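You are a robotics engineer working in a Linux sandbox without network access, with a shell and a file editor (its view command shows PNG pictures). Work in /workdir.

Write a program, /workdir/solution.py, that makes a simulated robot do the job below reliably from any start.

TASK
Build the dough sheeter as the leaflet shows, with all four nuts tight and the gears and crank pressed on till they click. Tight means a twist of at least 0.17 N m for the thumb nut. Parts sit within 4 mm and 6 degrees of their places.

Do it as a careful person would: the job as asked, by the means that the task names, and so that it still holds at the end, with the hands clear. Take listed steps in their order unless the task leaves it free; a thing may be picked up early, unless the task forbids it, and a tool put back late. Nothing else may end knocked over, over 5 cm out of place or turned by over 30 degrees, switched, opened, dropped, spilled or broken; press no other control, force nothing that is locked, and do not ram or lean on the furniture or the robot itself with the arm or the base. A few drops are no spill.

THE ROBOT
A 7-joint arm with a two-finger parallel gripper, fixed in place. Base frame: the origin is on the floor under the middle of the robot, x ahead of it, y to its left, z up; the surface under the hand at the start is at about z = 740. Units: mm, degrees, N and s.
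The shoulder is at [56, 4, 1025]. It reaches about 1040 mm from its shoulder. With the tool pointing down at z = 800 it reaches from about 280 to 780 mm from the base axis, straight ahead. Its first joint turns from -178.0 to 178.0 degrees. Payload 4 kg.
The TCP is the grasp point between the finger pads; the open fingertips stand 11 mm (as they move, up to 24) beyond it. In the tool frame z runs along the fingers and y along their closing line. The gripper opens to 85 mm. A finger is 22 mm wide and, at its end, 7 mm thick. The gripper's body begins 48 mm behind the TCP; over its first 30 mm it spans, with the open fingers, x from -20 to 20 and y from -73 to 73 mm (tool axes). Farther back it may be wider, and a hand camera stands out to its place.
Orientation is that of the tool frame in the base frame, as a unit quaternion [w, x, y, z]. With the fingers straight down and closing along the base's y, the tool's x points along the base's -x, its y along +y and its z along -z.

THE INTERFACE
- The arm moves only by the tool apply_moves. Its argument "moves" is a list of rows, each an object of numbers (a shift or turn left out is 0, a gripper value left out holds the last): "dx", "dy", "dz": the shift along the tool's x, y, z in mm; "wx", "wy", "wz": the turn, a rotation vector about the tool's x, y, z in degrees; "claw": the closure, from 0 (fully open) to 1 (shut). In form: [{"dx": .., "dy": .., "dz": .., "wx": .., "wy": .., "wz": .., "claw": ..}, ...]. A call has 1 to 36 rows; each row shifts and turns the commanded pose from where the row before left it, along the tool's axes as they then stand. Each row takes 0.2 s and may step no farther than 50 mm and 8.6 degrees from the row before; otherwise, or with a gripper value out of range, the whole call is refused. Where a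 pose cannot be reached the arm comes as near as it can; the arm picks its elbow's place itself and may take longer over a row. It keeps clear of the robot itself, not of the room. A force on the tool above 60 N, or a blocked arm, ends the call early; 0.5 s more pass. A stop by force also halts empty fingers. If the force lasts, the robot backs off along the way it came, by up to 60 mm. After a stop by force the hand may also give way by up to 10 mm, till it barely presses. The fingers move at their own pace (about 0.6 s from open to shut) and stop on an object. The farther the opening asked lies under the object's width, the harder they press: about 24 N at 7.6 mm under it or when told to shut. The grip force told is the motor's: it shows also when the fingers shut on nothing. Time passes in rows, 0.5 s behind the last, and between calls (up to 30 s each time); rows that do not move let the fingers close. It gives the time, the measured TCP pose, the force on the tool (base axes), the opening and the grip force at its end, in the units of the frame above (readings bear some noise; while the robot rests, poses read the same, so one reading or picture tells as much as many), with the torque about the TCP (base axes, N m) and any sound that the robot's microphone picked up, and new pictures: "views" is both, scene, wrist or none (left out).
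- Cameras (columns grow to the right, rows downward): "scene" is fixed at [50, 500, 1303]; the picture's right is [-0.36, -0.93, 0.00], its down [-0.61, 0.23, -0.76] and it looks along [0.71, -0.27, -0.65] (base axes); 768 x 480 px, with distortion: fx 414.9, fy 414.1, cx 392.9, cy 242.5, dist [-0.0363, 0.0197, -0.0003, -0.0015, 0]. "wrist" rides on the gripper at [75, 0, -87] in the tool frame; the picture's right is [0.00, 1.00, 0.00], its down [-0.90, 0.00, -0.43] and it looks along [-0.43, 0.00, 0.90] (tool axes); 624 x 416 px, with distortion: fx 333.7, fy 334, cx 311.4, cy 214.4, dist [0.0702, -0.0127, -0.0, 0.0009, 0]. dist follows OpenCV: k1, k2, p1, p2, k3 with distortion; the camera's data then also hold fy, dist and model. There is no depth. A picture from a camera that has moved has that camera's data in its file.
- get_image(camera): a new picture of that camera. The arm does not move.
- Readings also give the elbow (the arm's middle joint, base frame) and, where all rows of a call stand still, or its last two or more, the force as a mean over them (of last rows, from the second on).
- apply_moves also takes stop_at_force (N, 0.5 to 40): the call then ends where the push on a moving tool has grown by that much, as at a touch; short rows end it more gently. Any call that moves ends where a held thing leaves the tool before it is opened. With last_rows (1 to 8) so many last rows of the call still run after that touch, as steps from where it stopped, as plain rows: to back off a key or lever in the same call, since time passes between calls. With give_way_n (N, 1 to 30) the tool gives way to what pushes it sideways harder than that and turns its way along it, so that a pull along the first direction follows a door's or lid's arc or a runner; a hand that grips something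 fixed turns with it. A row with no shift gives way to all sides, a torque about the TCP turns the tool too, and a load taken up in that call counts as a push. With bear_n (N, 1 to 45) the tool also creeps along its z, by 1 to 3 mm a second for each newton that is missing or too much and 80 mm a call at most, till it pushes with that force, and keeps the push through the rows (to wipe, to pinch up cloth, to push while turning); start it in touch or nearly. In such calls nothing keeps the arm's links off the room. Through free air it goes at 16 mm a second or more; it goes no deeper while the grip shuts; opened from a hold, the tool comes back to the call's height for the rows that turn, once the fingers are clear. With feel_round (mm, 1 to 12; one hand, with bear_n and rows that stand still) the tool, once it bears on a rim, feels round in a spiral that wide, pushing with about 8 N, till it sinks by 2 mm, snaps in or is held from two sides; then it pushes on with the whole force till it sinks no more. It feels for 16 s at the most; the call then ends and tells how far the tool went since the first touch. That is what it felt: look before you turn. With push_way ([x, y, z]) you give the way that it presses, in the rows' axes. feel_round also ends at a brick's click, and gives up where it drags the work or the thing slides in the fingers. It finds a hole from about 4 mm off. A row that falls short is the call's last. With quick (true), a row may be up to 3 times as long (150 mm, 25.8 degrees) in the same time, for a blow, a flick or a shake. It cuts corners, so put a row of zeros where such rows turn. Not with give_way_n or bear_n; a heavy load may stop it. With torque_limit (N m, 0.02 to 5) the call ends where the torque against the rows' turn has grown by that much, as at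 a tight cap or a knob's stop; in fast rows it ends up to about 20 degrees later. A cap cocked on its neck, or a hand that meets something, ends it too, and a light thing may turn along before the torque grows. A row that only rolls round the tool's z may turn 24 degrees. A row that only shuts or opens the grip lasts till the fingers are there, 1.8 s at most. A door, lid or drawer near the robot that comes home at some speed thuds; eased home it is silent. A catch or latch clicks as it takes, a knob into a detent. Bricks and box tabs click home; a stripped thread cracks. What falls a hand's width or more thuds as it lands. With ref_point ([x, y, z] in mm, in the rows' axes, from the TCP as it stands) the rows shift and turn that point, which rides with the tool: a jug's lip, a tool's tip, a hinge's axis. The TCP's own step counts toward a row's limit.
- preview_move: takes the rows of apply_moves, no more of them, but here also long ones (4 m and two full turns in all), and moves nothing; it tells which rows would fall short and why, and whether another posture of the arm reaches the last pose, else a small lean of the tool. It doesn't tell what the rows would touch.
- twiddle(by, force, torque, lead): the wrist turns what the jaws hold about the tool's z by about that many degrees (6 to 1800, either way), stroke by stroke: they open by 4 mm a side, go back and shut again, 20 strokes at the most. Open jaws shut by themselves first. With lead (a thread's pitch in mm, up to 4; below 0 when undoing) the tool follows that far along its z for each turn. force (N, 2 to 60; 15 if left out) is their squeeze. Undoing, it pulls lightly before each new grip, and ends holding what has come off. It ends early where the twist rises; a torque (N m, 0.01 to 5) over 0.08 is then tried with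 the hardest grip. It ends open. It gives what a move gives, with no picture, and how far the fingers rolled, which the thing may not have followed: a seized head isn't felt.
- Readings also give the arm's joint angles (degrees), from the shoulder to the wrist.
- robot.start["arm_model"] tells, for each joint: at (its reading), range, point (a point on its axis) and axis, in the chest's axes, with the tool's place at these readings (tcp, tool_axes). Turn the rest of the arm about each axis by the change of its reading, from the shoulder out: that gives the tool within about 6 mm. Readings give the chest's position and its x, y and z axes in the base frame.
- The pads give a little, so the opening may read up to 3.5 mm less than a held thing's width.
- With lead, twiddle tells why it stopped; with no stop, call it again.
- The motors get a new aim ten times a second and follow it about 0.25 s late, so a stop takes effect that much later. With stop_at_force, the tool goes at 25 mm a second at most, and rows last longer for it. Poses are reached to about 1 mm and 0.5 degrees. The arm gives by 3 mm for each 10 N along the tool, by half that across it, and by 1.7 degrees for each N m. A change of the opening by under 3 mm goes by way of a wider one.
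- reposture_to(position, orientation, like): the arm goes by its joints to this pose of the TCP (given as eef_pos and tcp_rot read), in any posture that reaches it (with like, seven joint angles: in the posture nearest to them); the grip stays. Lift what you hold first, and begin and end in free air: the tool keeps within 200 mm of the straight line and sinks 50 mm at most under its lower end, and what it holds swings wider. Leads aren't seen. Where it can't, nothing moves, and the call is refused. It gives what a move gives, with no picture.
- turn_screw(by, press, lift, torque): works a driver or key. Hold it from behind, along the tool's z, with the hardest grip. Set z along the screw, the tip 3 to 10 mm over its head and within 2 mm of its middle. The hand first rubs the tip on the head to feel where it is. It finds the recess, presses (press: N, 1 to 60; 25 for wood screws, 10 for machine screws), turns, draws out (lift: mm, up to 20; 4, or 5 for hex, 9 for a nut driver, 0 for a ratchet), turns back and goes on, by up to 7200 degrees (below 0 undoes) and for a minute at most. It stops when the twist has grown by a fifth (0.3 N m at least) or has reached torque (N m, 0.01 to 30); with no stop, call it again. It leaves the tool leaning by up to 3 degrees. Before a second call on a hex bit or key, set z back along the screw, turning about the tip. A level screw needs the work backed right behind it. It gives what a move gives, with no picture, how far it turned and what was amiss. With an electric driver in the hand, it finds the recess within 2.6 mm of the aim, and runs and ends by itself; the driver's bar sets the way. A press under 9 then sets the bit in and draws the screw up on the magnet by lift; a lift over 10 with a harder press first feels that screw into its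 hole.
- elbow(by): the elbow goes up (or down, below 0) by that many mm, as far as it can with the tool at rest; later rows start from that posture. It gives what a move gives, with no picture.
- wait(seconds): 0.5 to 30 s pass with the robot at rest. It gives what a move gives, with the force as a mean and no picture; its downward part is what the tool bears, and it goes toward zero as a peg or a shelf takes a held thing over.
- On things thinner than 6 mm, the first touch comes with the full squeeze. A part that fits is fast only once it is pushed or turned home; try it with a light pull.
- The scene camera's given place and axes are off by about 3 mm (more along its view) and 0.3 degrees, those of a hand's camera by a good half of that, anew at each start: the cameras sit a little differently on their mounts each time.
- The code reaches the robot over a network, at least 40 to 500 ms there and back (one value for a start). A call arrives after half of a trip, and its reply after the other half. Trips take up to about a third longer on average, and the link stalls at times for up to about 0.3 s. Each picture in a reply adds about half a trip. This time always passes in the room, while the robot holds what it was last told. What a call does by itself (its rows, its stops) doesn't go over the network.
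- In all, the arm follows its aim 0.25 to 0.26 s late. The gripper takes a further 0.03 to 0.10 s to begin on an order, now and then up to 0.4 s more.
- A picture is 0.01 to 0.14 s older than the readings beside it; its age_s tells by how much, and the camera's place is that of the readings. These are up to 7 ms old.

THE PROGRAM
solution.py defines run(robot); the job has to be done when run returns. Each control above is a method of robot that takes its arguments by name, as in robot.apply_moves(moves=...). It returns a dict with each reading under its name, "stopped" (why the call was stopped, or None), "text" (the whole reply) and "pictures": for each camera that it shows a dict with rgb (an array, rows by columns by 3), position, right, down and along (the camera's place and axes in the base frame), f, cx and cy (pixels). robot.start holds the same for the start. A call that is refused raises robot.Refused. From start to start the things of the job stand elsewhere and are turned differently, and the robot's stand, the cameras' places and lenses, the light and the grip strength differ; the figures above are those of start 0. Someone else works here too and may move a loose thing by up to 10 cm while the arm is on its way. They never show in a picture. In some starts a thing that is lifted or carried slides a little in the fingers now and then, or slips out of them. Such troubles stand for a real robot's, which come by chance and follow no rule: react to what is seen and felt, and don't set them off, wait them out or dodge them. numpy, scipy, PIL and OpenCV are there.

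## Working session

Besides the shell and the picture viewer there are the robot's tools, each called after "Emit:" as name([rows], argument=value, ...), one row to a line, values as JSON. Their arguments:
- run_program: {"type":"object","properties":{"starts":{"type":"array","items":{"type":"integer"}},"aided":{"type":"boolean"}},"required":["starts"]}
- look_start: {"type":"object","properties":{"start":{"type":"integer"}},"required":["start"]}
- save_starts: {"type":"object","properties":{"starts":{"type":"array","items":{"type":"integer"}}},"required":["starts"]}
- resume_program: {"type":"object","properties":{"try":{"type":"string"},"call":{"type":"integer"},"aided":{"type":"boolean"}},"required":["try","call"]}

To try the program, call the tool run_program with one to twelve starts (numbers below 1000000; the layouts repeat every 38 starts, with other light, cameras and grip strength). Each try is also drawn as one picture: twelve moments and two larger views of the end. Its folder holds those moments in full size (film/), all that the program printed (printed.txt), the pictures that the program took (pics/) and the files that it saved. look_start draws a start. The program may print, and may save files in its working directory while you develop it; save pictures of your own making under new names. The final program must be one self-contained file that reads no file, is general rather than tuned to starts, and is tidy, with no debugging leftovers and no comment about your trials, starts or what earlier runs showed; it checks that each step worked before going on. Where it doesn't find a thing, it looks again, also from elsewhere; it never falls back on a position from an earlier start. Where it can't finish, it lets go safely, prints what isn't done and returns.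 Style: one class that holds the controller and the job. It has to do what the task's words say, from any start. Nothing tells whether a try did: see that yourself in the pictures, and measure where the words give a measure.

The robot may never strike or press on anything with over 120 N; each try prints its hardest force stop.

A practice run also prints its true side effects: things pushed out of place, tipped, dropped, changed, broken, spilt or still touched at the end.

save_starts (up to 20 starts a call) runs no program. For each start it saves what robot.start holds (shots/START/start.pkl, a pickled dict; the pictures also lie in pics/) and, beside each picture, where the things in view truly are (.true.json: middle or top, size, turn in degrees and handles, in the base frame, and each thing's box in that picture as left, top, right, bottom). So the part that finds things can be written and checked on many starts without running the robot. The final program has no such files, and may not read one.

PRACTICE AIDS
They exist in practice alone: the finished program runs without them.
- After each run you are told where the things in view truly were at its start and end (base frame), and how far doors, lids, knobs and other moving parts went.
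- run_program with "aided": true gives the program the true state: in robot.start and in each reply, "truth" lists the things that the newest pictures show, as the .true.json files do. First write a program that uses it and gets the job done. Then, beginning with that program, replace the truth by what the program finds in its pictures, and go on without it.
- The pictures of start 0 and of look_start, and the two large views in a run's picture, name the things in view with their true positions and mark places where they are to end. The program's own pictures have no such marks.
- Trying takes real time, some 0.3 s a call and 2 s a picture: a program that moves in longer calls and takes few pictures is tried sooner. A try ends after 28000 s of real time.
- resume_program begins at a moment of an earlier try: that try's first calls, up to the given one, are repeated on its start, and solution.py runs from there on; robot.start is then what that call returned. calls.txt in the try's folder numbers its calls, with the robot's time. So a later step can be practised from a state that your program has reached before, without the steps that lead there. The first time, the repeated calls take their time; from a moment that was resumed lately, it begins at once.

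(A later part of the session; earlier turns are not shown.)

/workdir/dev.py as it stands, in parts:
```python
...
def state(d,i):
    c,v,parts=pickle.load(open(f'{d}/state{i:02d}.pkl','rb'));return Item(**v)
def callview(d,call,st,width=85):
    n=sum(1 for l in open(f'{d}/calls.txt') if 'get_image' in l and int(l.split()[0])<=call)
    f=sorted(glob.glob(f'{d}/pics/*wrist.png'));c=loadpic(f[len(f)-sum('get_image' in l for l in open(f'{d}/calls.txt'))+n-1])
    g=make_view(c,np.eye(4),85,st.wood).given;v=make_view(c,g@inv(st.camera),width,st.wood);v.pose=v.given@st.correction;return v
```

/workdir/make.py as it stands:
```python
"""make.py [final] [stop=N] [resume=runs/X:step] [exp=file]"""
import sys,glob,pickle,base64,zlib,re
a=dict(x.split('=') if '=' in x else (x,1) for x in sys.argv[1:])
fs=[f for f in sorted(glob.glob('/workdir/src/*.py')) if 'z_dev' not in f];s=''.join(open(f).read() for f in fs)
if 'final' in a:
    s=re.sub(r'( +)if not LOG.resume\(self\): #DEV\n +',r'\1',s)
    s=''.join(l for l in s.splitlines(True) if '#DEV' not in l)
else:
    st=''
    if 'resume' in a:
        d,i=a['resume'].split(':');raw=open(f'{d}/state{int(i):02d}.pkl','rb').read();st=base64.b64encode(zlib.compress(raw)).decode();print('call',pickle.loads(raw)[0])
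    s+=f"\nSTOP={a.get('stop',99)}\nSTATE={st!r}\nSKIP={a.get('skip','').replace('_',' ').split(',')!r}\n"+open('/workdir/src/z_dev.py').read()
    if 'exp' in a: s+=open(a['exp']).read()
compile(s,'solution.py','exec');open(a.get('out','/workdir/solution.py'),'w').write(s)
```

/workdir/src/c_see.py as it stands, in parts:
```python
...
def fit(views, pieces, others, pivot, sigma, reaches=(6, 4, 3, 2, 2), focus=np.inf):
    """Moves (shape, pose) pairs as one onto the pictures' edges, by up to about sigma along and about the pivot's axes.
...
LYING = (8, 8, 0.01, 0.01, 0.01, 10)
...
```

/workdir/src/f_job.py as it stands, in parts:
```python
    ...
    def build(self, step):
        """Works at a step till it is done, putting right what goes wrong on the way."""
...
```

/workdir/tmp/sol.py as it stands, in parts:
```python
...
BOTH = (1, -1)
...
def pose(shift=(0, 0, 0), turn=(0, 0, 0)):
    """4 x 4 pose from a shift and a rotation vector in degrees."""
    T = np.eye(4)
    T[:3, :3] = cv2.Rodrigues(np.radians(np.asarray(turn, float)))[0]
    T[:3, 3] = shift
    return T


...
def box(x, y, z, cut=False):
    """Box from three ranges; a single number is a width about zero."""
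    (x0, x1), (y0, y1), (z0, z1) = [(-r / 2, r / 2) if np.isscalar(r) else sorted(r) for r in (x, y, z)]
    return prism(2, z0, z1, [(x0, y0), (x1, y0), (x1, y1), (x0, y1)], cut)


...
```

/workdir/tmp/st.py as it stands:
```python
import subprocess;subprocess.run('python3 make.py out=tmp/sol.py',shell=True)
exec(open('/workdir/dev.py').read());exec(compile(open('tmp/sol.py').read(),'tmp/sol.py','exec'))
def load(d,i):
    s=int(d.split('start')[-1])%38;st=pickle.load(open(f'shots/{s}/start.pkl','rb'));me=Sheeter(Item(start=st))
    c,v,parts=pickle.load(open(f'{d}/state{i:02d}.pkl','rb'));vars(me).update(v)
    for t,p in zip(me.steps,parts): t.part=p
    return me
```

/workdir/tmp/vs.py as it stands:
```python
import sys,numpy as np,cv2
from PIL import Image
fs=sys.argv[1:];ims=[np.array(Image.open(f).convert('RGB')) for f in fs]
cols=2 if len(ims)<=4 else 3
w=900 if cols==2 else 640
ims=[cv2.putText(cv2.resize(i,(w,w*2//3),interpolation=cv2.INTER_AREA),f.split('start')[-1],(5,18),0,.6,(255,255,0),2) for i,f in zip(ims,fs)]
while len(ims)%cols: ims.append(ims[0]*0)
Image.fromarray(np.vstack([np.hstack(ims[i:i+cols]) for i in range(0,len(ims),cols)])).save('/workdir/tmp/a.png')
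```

View /workdir/tmp/a.png

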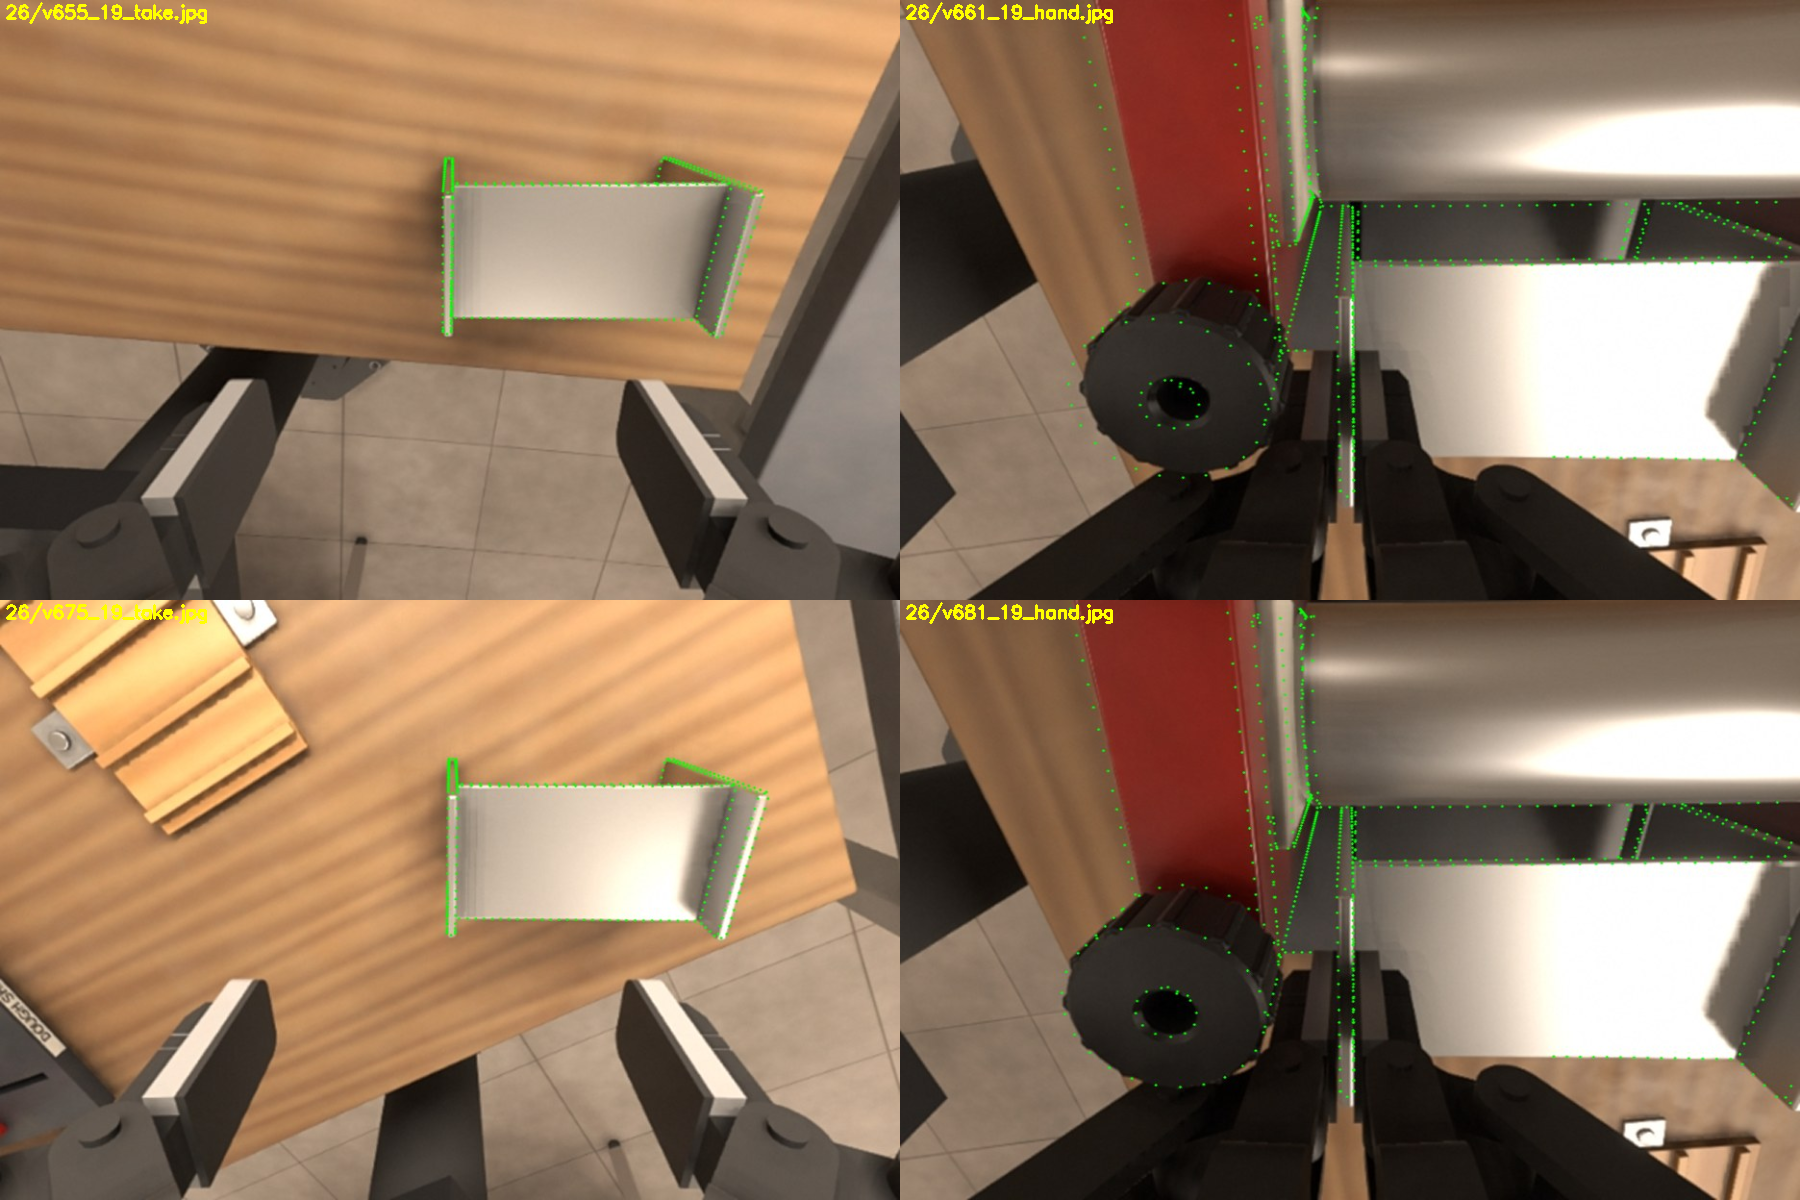

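```bash
cd /workdir; export OMP_NUM_THREADS=1; cat > tmp/br.py <<'E'
exec(open('tmp/st.py').read())
import re
def bridge(top,th,w=63.6,pl=3.8,dw=63.2,H=90,xo=60):
    return build([box((s*(xo-pl/2), s*(xo+pl/2)), w, (-45,H-45)) for s in BOTH] + [box(2*xo-pl, dw, (top-th, top))],2.5)
data=[]
for s in (11,15,16,26,29,31,36,37):
    d=f'runs/017_start{s}';st=state(d,19)
    f=sorted(glob.glob(d+'/v*_19_take.jpg'))[0];call=int(os.path.basename(f)[1:4])
    v=callview(d,call,st);part=[t for t in st.things if t.name=='feed bridge'][0]
    data.append((v,part.pose))
def ev(**k):
    sh=bridge(**k);r=[]
    for v,T in data:
        m,f,n=fit([v],[(sh,T)],[],pose(T[:3,3]),LYING);r.append(f)
    return np.array(r)
for top in (28.8,27,25,24,23,22,21,20,18):
    for th in (3,4): r=ev(top=top,th=th);print(top,th,r,r.mean())
E
python3 tmp/br.py
```

```text
Traceback (most recent call last):
  File "/workdir/tmp/br.py", line 9, in <module>
    v=callview(d,call,st);part=[t for t in st.things if t.name=='feed bridge'][0]
                               ~~~~~~~~~~~~~~~~~~~~~~~~~~~~~~~~~~~~~~~~~~~~~~~^^^
IndexError: list index out of range
```

```bash
cd /workdir; export OMP_NUM_THREADS=1; for s in 15 16 29 31 36 37; do echo == $s;  awk '/STEP 19/,0' runs/017_start$s/log.txt | grep -v "  mv" | cut -c1-200 | head -14; done
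```

```text
== 15
[537 1737s 3254r] STEP 19 feed bridge
[539 1745s 3263r] again feed bridge [0.61 0.41] -0.40 found 0.65 0.65 of 200
[539 1745s 3263r] grasp feed bridge [-40.57 367.29 125.6   -0.     0.    46.49] opening 19.8 [-60.   0.  56.]
[545 1760s 3282r] in hand [-0.23  0.19  0.05] [ 0.15 -0.04 -0.16] found 0.54
[545 1760s 3283r]   wide [-0.94  0.25  1.58] [ 0.25  0.9  -0.2 ] found 0.62 px 2.2
[545 1760s 3283r]   wide [-1.83  0.24  4.11] [ 0.42 -0.22 -0.25] found 0.62 px 4.5
[545 1760s 3283r] base [0.74 0.14] -0.12 found 0.41 of 295
[545 1760s 3284r] base [1.23 0.09] -0.16 found 0.55 of 294
[545 1760s 3284r] host base [-0.19 -0.02 -0.  ] [ 0.   -0.    0.01] found 0.42 of 7
[548 1766s 3295r] entered -6.5748854470835525
[549 1768s 3302r] seated 2.6428961024944377 [0.46 0.36 2.64]
[550 1770s 3310r] seated 2.6426339488723602 [0.15 0.44 2.64]
[551 1772s 3317r] seated 2.6428645028689632 [0.44 0.56 2.64]
[552 1774s 3324r] TROUBLE stuck
== 16
[528 1600s 3007r] STEP 19 feed bridge
[530 1609s 3020r] again feed bridge [-0.42 -0.96] 0.13 found 0.67 0.67 of 215
[530 1609s 3020r] grasp feed bridge [-59.43 531.26 125.7   -0.    -0.    36.46] opening 19.8 [-60.   0.  56.]
[538 1625s 3039r] in hand [-0.4   0.14  0.02] [-0.07 -0.05  0.14] found 0.48
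[538 1625s 3039r]   wide [-1.86  0.09  4.39] [-0.18 -0.7   0.09] found 0.67 px 4.5
[538 1625s 3039r]   wide [-1.96  0.13  4.64] [-0.12 -0.8   0.13] found 0.66 px 4.7
[538 1625s 3040r] TROUBLE slid
[540 1631s 3048r] in hand [0.28 0.12 0.09] [-0.05  0.01  0.1 ] found 0.60
[540 1631s 3048r]   wide [ 0.53 -0.28 -0.47] [-0.63  0.06 -0.2 ] found 0.67 px 0.7
[540 1631s 3049r]   wide [ 0.52 -0.28 -0.42] [-0.62  0.02 -0.19] found 0.67 px 0.7
[540 1631s 3049r] base [-0.09  0.92] -0.09 found 0.66 of 258
[540 1631s 3049r] host base [ 0.07 -0.31 -0.  ] [ 0.  0. -0.] found 0.61 of 28
[543 1637s 3056r] entered -7.370253333607647
[544 1639s 3063r] seated -2.060046071810468 [ 0.03  0.61 -2.06]
== 29
[610 1933s 3495r] STEP 19 feed bridge
[612 1942s 3510r] again feed bridge [-0.43  0.23] 0.14 found 0.70 0.70 of 201
[612 1942s 3510r] grasp feed bridge [-44.76 401.48 125.6   -0.     0.   -12.75] opening 19.8 [-60.   0.  56.]
[618 1956s 3524r] in hand [ 0.27 -0.16  0.01] [-0.03 -0.01 -0.08] found 0.38
[618 1956s 3524r]   wide [-2.42 -0.11  4.41] [-0.03  0.18 -0.03] found 0.54 px 4.4
[618 1956s 3525r]   wide [-0.04 -0.02 -1.16] [-0.36 -2.61 -0.37] found 0.55 px 5.3
[618 1956s 3525r] TROUBLE slid
[618 1956s 3525r] TROUBLE the feed bridge has slid too far in the fingers
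[630 1992s 3561r] base [0.95 0.17] 0.21 found 0.53 of 3755
[632 2000s 3570r] again feed bridge [ 2.18 -0.92] 0.53 found 0.70 0.70 of 218
[632 2000s 3570r] grasp feed bridge [-52.37 525.18 125.6   -0.     0.     2.9 ] opening 19.8 [-60.   0.  56.]
[638 2014s 3585r] in hand [-0.14  0.31  0.02] [-0.05 -0.05 -0.25] found 0.39
[638 2014s 3585r]   wide [-1.42  0.15  3.38] [-0.42 -1.01  0.04] found 0.53 px 4.1
[638 2014s 3586r]   wide [-3.35  0.14  4.96] [-0.38 -0.68  0.22] found 0.61 px 5.7
== 31
[543 1638s 2975r] STEP 19 feed bridge
[545 1645s 2985r] again feed bridge [0.79 0.43] -0.12 found 0.60 0.60 of 206
[545 1645s 2985r] grasp feed bridge [ -8.68 665.29 125.8    0.    -0.    65.6 ] opening 19.8 [60.  0. 56.]
[552 1660s 3000r] in hand [-0.03 -0.43  0.03] [-0.04 -0.06 -0.02] found 0.46
[552 1660s 3000r]   wide [-1.6  -0.45  2.05] [-0.54  0.88  0.24] found 0.69 px 3.9
[552 1660s 3001r]   wide [ 6.85 -0.52 -8.64] [ -0.04 -20.73   0.4 ] found 0.75 px 26.4
[552 1660s 3001r] TROUBLE slid
[554 1668s 3016r] in hand [-1.01  0.63 -0.01] [ 0.02 -0.12 -0.31] found 0.74
[554 1668s 3016r]   wide [-1.2   0.62  0.49] [ 0.03 -0.43 -0.22] found 0.77 px 0.6
[554 1668s 3016r]   wide [-6.41  0.67 11.95] [-0.45 18.39 -0.09] found 0.65 px 25.1
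[554 1668s 3016r] base [-0.38 -0.25] -0.05 found 0.41 of 462
[554 1668s 3017r] base [-0.57 -0.48] -0.09 found 0.38 of 464
[554 1668s 3017r] host base [ 0.09 -0.02 -0.  ] [-0.    0.    0.01] found 0.27 of 5
[561 1693s 3097r] entered 4.623045129952242
== 36
[659 2017s 3345r] STEP 19 feed bridge
[663 2030s 3359r] found
[663 2030s 3359r] found
[663 2030s 3359r] found
[663 2030s 3363r] found
[663 2030s 3363r] found
[663 2030s 3363r] found
[664 2039s 3368r] elbow [61.5, 39.1, -11.7, 63.7, 9.6, 70.1, 56.7] [192.4, 230.0, 1352.0]
[689 2085s 3428r] found feed bridge:[ 379. -207.  785.]:[0. 0. 1.]:0.71
[689 2085s 3428r] found
[689 2085s 3428r] found
[693 2107s 3449r] found feed bridge:[ 378. -207.  785.]:[0. 0. 1.]:0.63
[693 2107s 3449r] found
[693 2107s 3449r] found
== 37
[591 1769s 3153r] STEP 19 feed bridge
[593 1777s 3162r] again feed bridge [-0.78 -0.65] 0.46 found 0.40 0.30 of 218
[593 1777s 3162r] TROUBLE the feed bridge is not where it was
[597 1786s 3177r] found feed bridge:[ 415. -314.  785.]:[ 0. -0.  1.]:0.42
[597 1786s 3177r] found
[597 1786s 3177r] found
[601 1798s 3192r] found
[601 1798s 3197r] found feed bridge:[ 411. -312.  785.]:[ 0. -0.  1.]:0.30
[601 1798s 3197r] found
[601 1798s 3197r] found
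[605 1813s 3214r] found
[629 1852s 3274r] found feed bridge:[ 411. -313.  785.]:[ 0. -0.  1.]:0.33
[629 1852s 3274r] found
[629 1852s 3274r] found
```

```bash
cd /workdir; export OMP_NUM_THREADS=1; sed -i 's/for s in (11,15,16,26,29,31,36,37):/for s in (11,15,16,26,29,31,37):/' tmp/br.py; python3 tmp/br.py;  python3 tmp/vs.py runs/017_start31/v552_19_hand.jpg runs/017_start31/v554_19_hand.jpg runs/017_start37/v593_19_take.jpg runs/017_start16/v*_20_end.jpg
```

```text
28.8 3 [0.71 0.67 0.7  0.67 0.71 0.62 0.43] 0.6425134009056391
28.8 4 [0.68 0.64 0.67 0.64 0.69 0.59 0.4 ] 0.6153316300323634
27 3 [0.71 0.71 0.74 0.7  0.73 0.67 0.46] 0.6737434891665599
27 4 [0.71 0.68 0.73 0.69 0.72 0.63 0.44] 0.6567801336620722
25 3 [0.67 0.7  0.72 0.69 0.68 0.67 0.44] 0.6524890336148417
25 4 [0.69 0.69 0.74 0.69 0.69 0.65 0.43] 0.6543717253203786
24 3 [0.64 0.66 0.68 0.66 0.65 0.64 0.42] 0.621949130082454
24 4 [0.64 0.66 0.69 0.65 0.64 0.65 0.42] 0.6215667757226164
23 3 [0.63 0.61 0.62 0.64 0.63 0.61 0.4 ] 0.591884686374123
23 4 [0.61 0.61 0.64 0.61 0.6  0.61 0.39] 0.5829192924141668
22 3 [0.62 0.59 0.6  0.62 0.62 0.57 0.38] 0.5736917301493175
22 4 [0.59 0.57 0.61 0.6  0.59 0.57 0.37] 0.5568261761944658
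21 3 [0.6  0.59 0.58 0.61 0.61 0.54 0.38] 0.5619984845753361
21 4 [0.57 0.56 0.57 0.58 0.59 0.53 0.36] 0.5390579467634006
20 3 [0.59 0.58 0.57 0.6  0.6  0.52 0.39] 0.5500426399375858
20 4 [0.56 0.55 0.55 0.58 0.58 0.51 0.36] 0.5269175375738827
18 3 [0.57 0.55 0.54 0.59 0.58 0.49 0.39] 0.5311524912268883
18 4 [0.54 0.52 0.51 0.57 0.56 0.47 0.36] 0.5047106641941207
```

View /workdir/tmp/a.png

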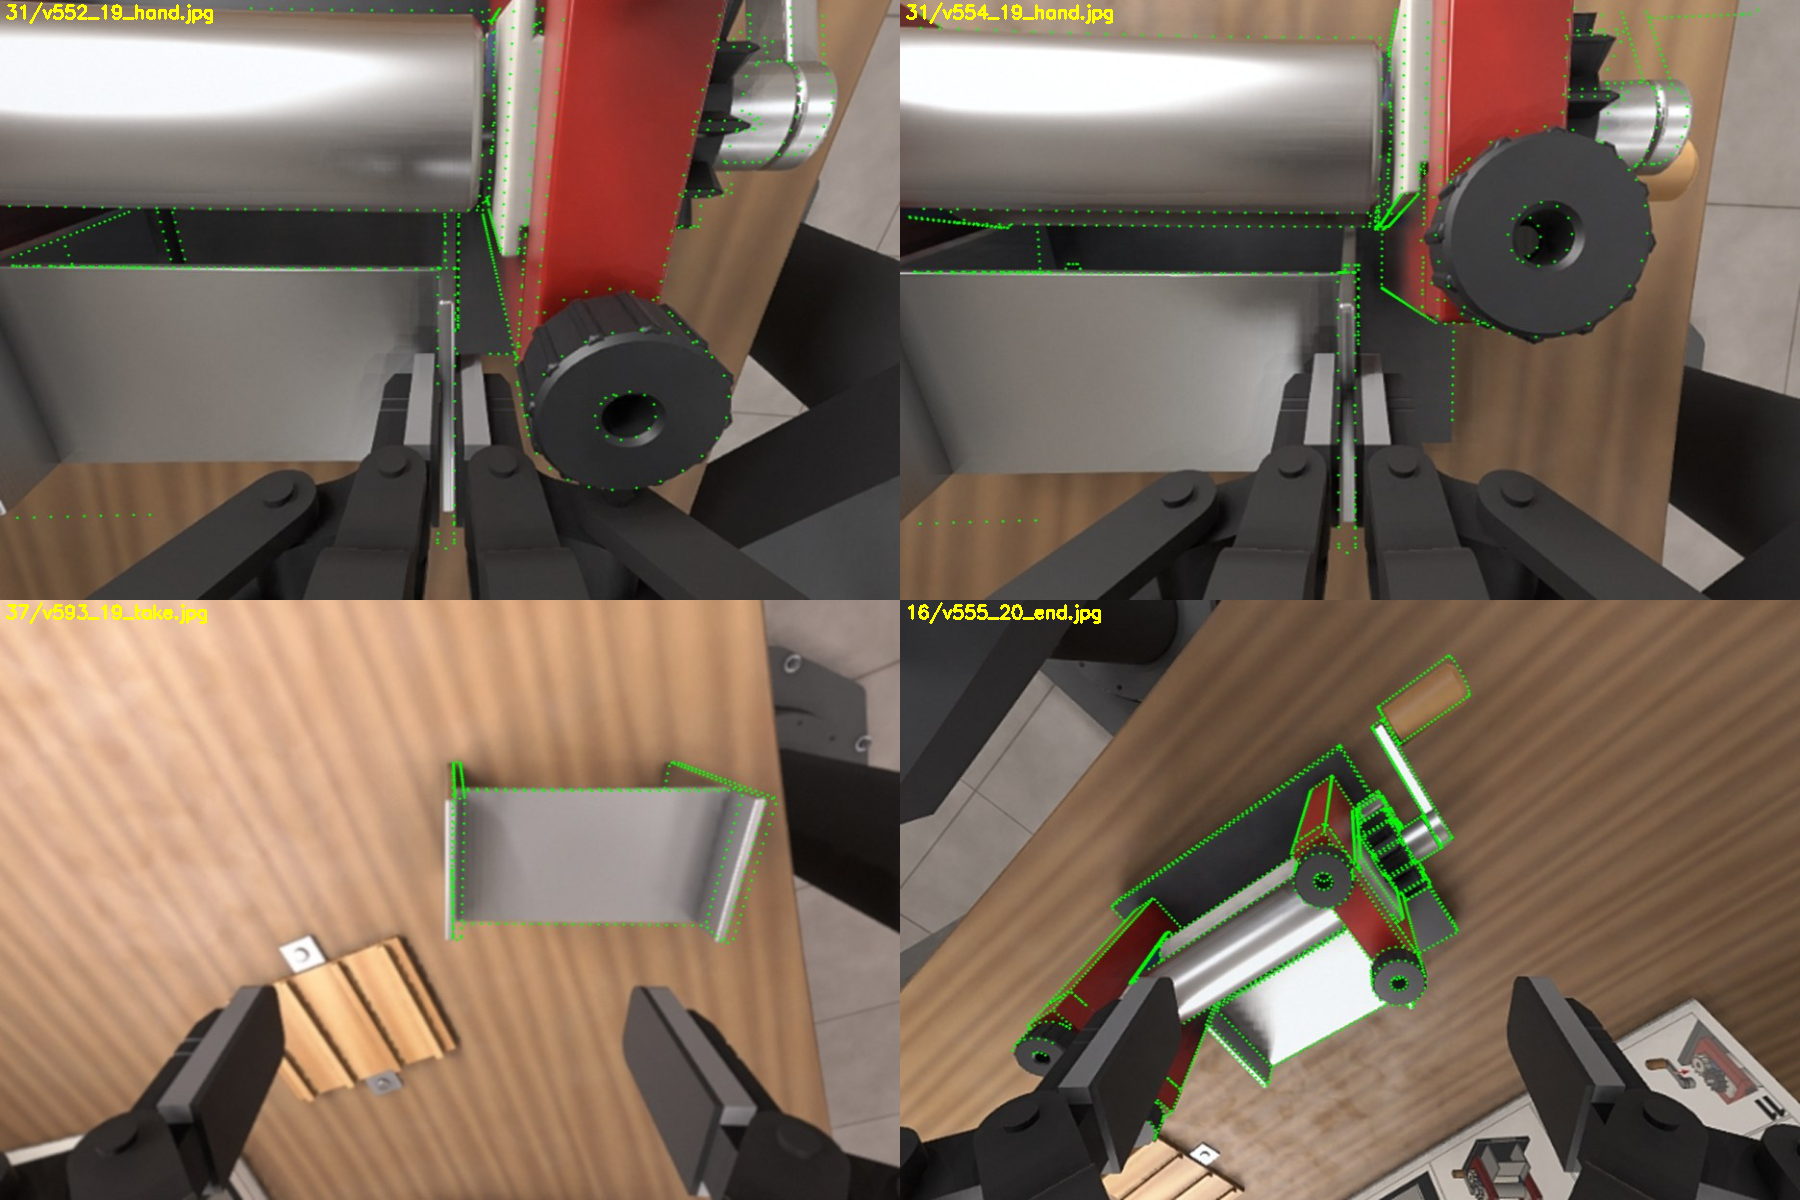

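```bash
cd /workdir; for s in 0 9 11 15 16 20 26 29 31 33 36 37; do echo "== $s: $(awk '/STEP/{st=$5} /TROUBLE/{if(st<19){ $2="";$3="";$4=""; printf "%s s%s%s; ", "", st, $0}}' runs/017_start$s/log.txt | sed 's/  */ /g; s/the //g' | cut -c1-900)"; done
```

```text
== 0:  s4[109 white roller slipped out; s4[125 slid; s9[213 top bearing slipped out; s13[366 thumb nut slipped out; s13[437 thumb nut slipped out; s14[670 thumb nut slipped out; s14[730 thumb nut is not where it was; s14[792 no thumb nut is in sight; s14[856 no thumb nut is in sight; s14[920 no thumb nut is in sight; s14[987 no thumb nut is in sight; 
== 9:  s2[75 bronze bearing slipped out; s9[230 top bearing slipped out; 
== 11:  s10[284 stuck; s13[370 thumb nut slipped out; s17[585 slid; s17[585 black gear has slid too far in fingers; 
== 15:  s13[310 fingers missed thumb nut; s13[312 thumb nut is not where it was; 
== 16: 
== 20:  s3[90 there is no grip on sheeter; s3[90 there is no grip on sheeter; s3[90 there is no grip on sheeter; s3[90 there is no grip on sheeter; 
== 26:  s0[41 slid; s1[71 stuck; s3[111 bronze bearing slipped out; s6[195 stuck; s10[270 cap bar slipped out; s15[456 thumb nut is not where it was; s16[537 there is no free way; s17[579 slid; s17[579 black gear has slid too far in fingers; s18[620 slid; s18[620 crank has slid too far in fingers; 
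== 29:  s1[74 stuck; s10[260 cap bar slipped out; 
== 31:  s10[239 fingers missed cap bar; s10[241 cap bar is not where it was; 
== 33:  s5[138 gap block slipped out; s5[252 gap block slipped out; s5[313 gap block slipped out; s6[432 no gap block is in sight; s6[479 no gap block is in sight; s6[526 no gap block is in sight; s6[573 no gap block is in sight; 
== 36:  s5[179 stuck; s15[499 thumb nut slipped out; 
== 37:  s0[42 slid; s1[75 stuck; s11[277 stuck; s16[520 slid; s16[520 white gear has slid too far in fingers; 
```

```bash
cd /workdir; for s in 0 9 11 29 33 36; do echo "== $s"; grep -B3 "slipped out" runs/017_start$s/log.txt | sed 's/ e \[[^]]*\] [0-9.]* F/ F/; s/ M \[[^]]*\]//; s/ q \[[^]]*\]//' | cut -c1-260; done
```

```text
== 0
[107 278s 528r]    mv 1 w0  [ 559.3 -181.   779.1] F [0.5, -0.5, -0.6] w 39.3 
[108 280s 530r]    mv 4   [ 560.1 -180.9  824.2] F [0.7, -0.2, -3.0] w 39.3 
[109 283s 533r]    mv 25   [ 579.3 -141.5  949.9] F [1.7, 4.3, -0.5] w 0.0 heard: thud | stopped in row 11: the held thing left the tool; the commanded pose is now the measured one
[109 283s 533r] TROUBLE the white roller slipped out
--
[211 493s 837r]    mv 5  stop=10 [498.3 582.1 786.6] F [0.0, 0.1, -0.2] w 42.4 
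[212 494s 838r]    mv 1 w0  [498.4 582.1 787. ] F [0.0, -0.2, 0.6] w 25.9 
[213 496s 841r]    mv 4   [498.9 582.1 831.8] F [0.3, -0.1, -0.5] w 0.3 
[213 496s 841r] TROUBLE the top bearing slipped out
--
[364 951s 1559r]    mv 1 w0  [491.8 355.6 767.7] F [0.2, -0.1, -0.4] w 24.2 
[365 952s 1562r]    mv 4   [491.6 356.1 813.3] F [-0.4, -0.4, -0.7] w 24.2 
[366 957s 1568r]    mv 18   [666.6 184.5 943.9] F [-0.5, -0.1, -0.8] w 0.1 heard: thud, thud, thud | stopped in row 18: the held thing left the tool; the commanded pose is now the measured one
[366 957s 1568r] TROUBLE the thumb nut slipped out
--
[435 1124s 1777r]    mv 1 w0  [556.6 472.  768.3] F [0.6, 0.3, -0.1] w 24.2 
[436 1125s 1780r]    mv 4   [556.5 471.3 812.3] F [-0.3, -0.3, 0.1] w 24.2 
[437 1128s 1784r]    mv 19   [580.9 426.5 945.3] F [2.8, -3.4, -0.6] w 0.1 heard: thud | stopped in row 12: the held thing left the tool; the commanded pose is now the measured one
[437 1128s 1784r] TROUBLE the thumb nut slipped out
--
[668 1804s 2698r]    mv 1 w0  [459.3 393.1 767.7] F [-0.6, -0.3, 1.3] w 23.6 
[669 1805s 2700r]    mv 4   [459.  393.2 813.1] F [-0.1, -0.3, 0.4] w 23.6 
[670 1811s 2707r]    mv 22   [596.6  25.  947.8] F [-0.2, -0.2, -0.4] w 0.0 heard: thud | stopped in row 22: the held thing left the tool; the commanded pose is now the measured one
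[670 1811s 2707r] TROUBLE the thumb nut slipped out
== 9
[73 168s 398r]    mv 5  stop=10 [535.9 369.3 770. ] F [0.2, -0.5, -0.3] w 42.7 
[74 169s 400r]    mv 1 w0  [535.9 369.3 770.4] F [-0.6, -0.4, 0.1] w 26.3 
[75 170s 402r]    mv 4   [536.5 369.3 816.5] F [0.0, -0.7, 1.2] w 0.1 
[75 170s 402r] TROUBLE the bronze bearing slipped out
--
[228 455s 824r]    mv 1 w0  [427.4 637.4 787.7] F [0.4, 0.3, -0.3] w 26.1 
[229 457s 827r]    mv 4   [427.6 638.4 833. ] F [0.2, 1.1, -0.7] w 26.1 
[230 460s 830r]    mv 30   [429.7 619.8 970. ] F [1.5, -0.6, 0.7] w 0.0 heard: thud | stopped in row 10: the held thing left the tool; the commanded pose is now the measured one
[230 460s 830r] TROUBLE the top bearing slipped out
== 11
[368 865s 1547r]    mv 1 w0  [271.5 417.8 767.8] F [0.0, -0.6, -0.3] w 22.9 
[369 867s 1551r]    mv 4   [271.1 418.9 813.5] F [-0.2, 0.3, 0.0] w 22.9 
[370 872s 1558r]    mv 29   [523.8 183.1 975. ] F [3.1, -7.0, -0.3] w 0.1 heard: thud | stopped in row 20: the held thing left the tool; the commanded pose is now the measured one
[370 872s 1558r] TROUBLE the thumb nut slipped out
== 29
[258 608s 1059r]    mv 1 w0  [601.4 395.9 766.9] F [-0.2, 0.1, -0.4] w 17.8 
[259 609s 1061r]    mv 4   [602.4 396.  811.9] F [0.7, 1.0, -0.5] w 17.8 
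[260 613s 1064r]    mv 26   [603.2 255.  944.9] F [0.7, -1.4, -0.3] w 0.0 heard: thud | stopped in row 16: the held thing left the tool; the commanded pose is now the measured one
[260 613s 1064r] TROUBLE the cap bar slipped out
== 33
[136 298s 605r]    mv 1 w0  [432.2 299.9 793. ] F [1.2, -0.9, 0.8] w 26.0 
[137 300s 607r]    mv 4   [431.3 301.  838.9] F [-1.9, 0.1, -0.2] w 26.0 
[138 302s 611r]    mv 26   [433.8 298.5 975.4] F [-0.5, -0.2, -1.1] w 0.2 heard: thud, thud, thud | stopped in row 9: the held thing left the tool; the commanded pose is now the measured one
[138 302s 611r] TROUBLE the gap block slipped out
--
[250 502s 897r]    mv 1 w0  [440.  397.6 793.8] F [-0.5, 0.3, -0.3] w 26.0 
[251 503s 899r]    mv 4   [439.4 397.4 839.1] F [-0.4, 0.0, 0.2] w 26.0 
[252 506s 902r]    mv 28   [438.4 399.3 974.7] F [-0.6, 0.6, -0.1] w 0.0 stopped in row 8: the held thing left the tool; the commanded pose is now the measured one
[252 506s 902r] TROUBLE the gap block slipped out
--
[311 609s 1034r]    mv 1 w0  [439.7 396.9 792.5] F [-0.6, -0.7, 0.2] w 25.7 
[312 610s 1035r]    mv 4   [439.6 396.8 837.9] F [0.2, -0.4, -0.1] w 25.7 
[313 613s 1039r]    mv 28   [449.8 386.3 975.4] F [1.8, -2.0, -0.7] w 0.0 heard: thud | stopped in row 10: the held thing left the tool; the commanded pose is now the measured one
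[313 613s 1039r] TROUBLE the gap block slipped out
== 36
[497 1506s 2590r]    mv 1 w0  [307.4 563.2 768.1] F [-0.5, -0.4, -0.4] w 22.9 
[498 1508s 2592r]    mv 4   [308.7 564.6 814.3] F [0.2, 0.4, 0.0] w 22.9 
[499 1512s 2597r]    mv 32   [445.9 389.5 976.3] F [1.5, -1.4, -0.2] w 0.1 heard: thud | stopped in row 17: the held thing left the tool; the commanded pose is now the measured one
[499 1512s 2597r] TROUBLE the thumb nut slipped out
```

```bash
cd /workdir; for p in 0:125 11:585 26:41 26:579 26:620 37:42 37:520; do s=${p%:*}; c=${p#*:}; echo == $p; grep -E "^\[$c " runs/017_start$s/log.txt | cut -c1-150 | head -4; done; python3 tmp/vs.py runs/017_start0/v125_*hand.jpg runs/017_start11/v585_*hand.jpg runs/017_start26/v041_*hand.jpg runs/017_start26/v579_*hand.jpg runs/017_start26/v620_*hand.jpg runs/017_start37/v520_*hand.jpg
```

```text
== 0:125
[125 324s 577r] in hand [-0.46  0.26  0.1 ] [-0.    0.02 -0.07] found 0.52
[125 324s 577r]   wide [-0.62  0.18  0.92] [-0.   -0.2  -0.19] found 0.60 px 1.0
[125 324s 577r]   wide [1.55 0.18 0.94] [-0.   -0.22 -0.2 ] found 0.71 px 6.2
[125 324s 577r] TROUBLE slid
== 11:585
[585 1731s 3297r] in hand [0.27 0.22 0.01] [ 0.   -0.   -0.03] found 0.12
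[585 1731s 3298r]   wide [ 0.5   0.84 -3.44] [ 0.03 -8.51 -0.02] found 0.21 px 5.5
[585 1731s 3298r]   wide [-1.91  1.02 -4.75] [-0.05  1.58 -0.06] found 0.46 px 14.3
[585 1731s 3298r] TROUBLE slid
== 26:41
[41 114s 338r] in hand [ 0.43 -0.51  0.03] [ 0.05 -0.03  0.21] found 0.24
[41 114s 338r]   wide [-1.4   0.18  5.1 ] [ 0.71  1.31 -0.18] found 0.47 px 4.8
[41 114s 338r]   wide [-1.35  0.31 11.44] [ 0.6   0.34 -0.14] found 0.66 px 9.5
[41 114s 338r] TROUBLE slid
== 26:579
[579 1743s 3232r] in hand [-0.19  0.23 -0.01] [ 0.01 -0.    0.  ] found 0.09
[579 1743s 3232r]   wide [-0.48  0.08 -4.82] [ 0.06 -5.95 -0.16] found 0.25 px 9.1
[579 1743s 3232r]   wide [-1.2   0.19 -5.56] [ 0.16  0.57 -0.12] found 0.44 px 12.8
[579 1743s 3232r] TROUBLE slid
== 26:620
[620 1844s 3379r] in hand [-1.38  0.06 -0.04] [-0.   -0.   -0.17] found 0.37
[620 1844s 3379r]   wide [ 1.33  0.52 -4.18] [ 0.05  3.23 -0.23] found 0.52 px 4.5
[620 1844s 3379r]   wide [ 1.52  0.53 -4.44] [ 0.14  3.45 -0.24] found 0.52 px 4.7
[620 1844s 3380r] TROUBLE slid
== 37:42
[42 130s 361r] in hand [0.91 0.35 0.05] [-0.07  0.2  -0.22] found 0.39
[42 130s 361r]   wide [-0.13  0.1  -0.09] [-0.27  0.9  -0.13] found 0.45 px 0.9
[42 130s 361r]   wide [-0.54 -0.36  5.69] [-0.64  0.03 -0.01] found 0.61 px 4.3
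[42 130s 361r] TROUBLE slid
== 37:520
[520 1593s 2902r] in hand [-0.84  0.3  -0.02] [ 0.01 -0.01 -0.14] found 0.28
[520 1593s 2903r]   wide [-1.64  0.04 -1.53] [-0.06 -5.34  0.25] found 0.53 px 5.5
[520 1593s 2903r]   wide [-1.71  0.04 -1.47] [-0.06 -5.25  0.25] found 0.53 px 5.6
[520 1593s 2903r] TROUBLE slid
```

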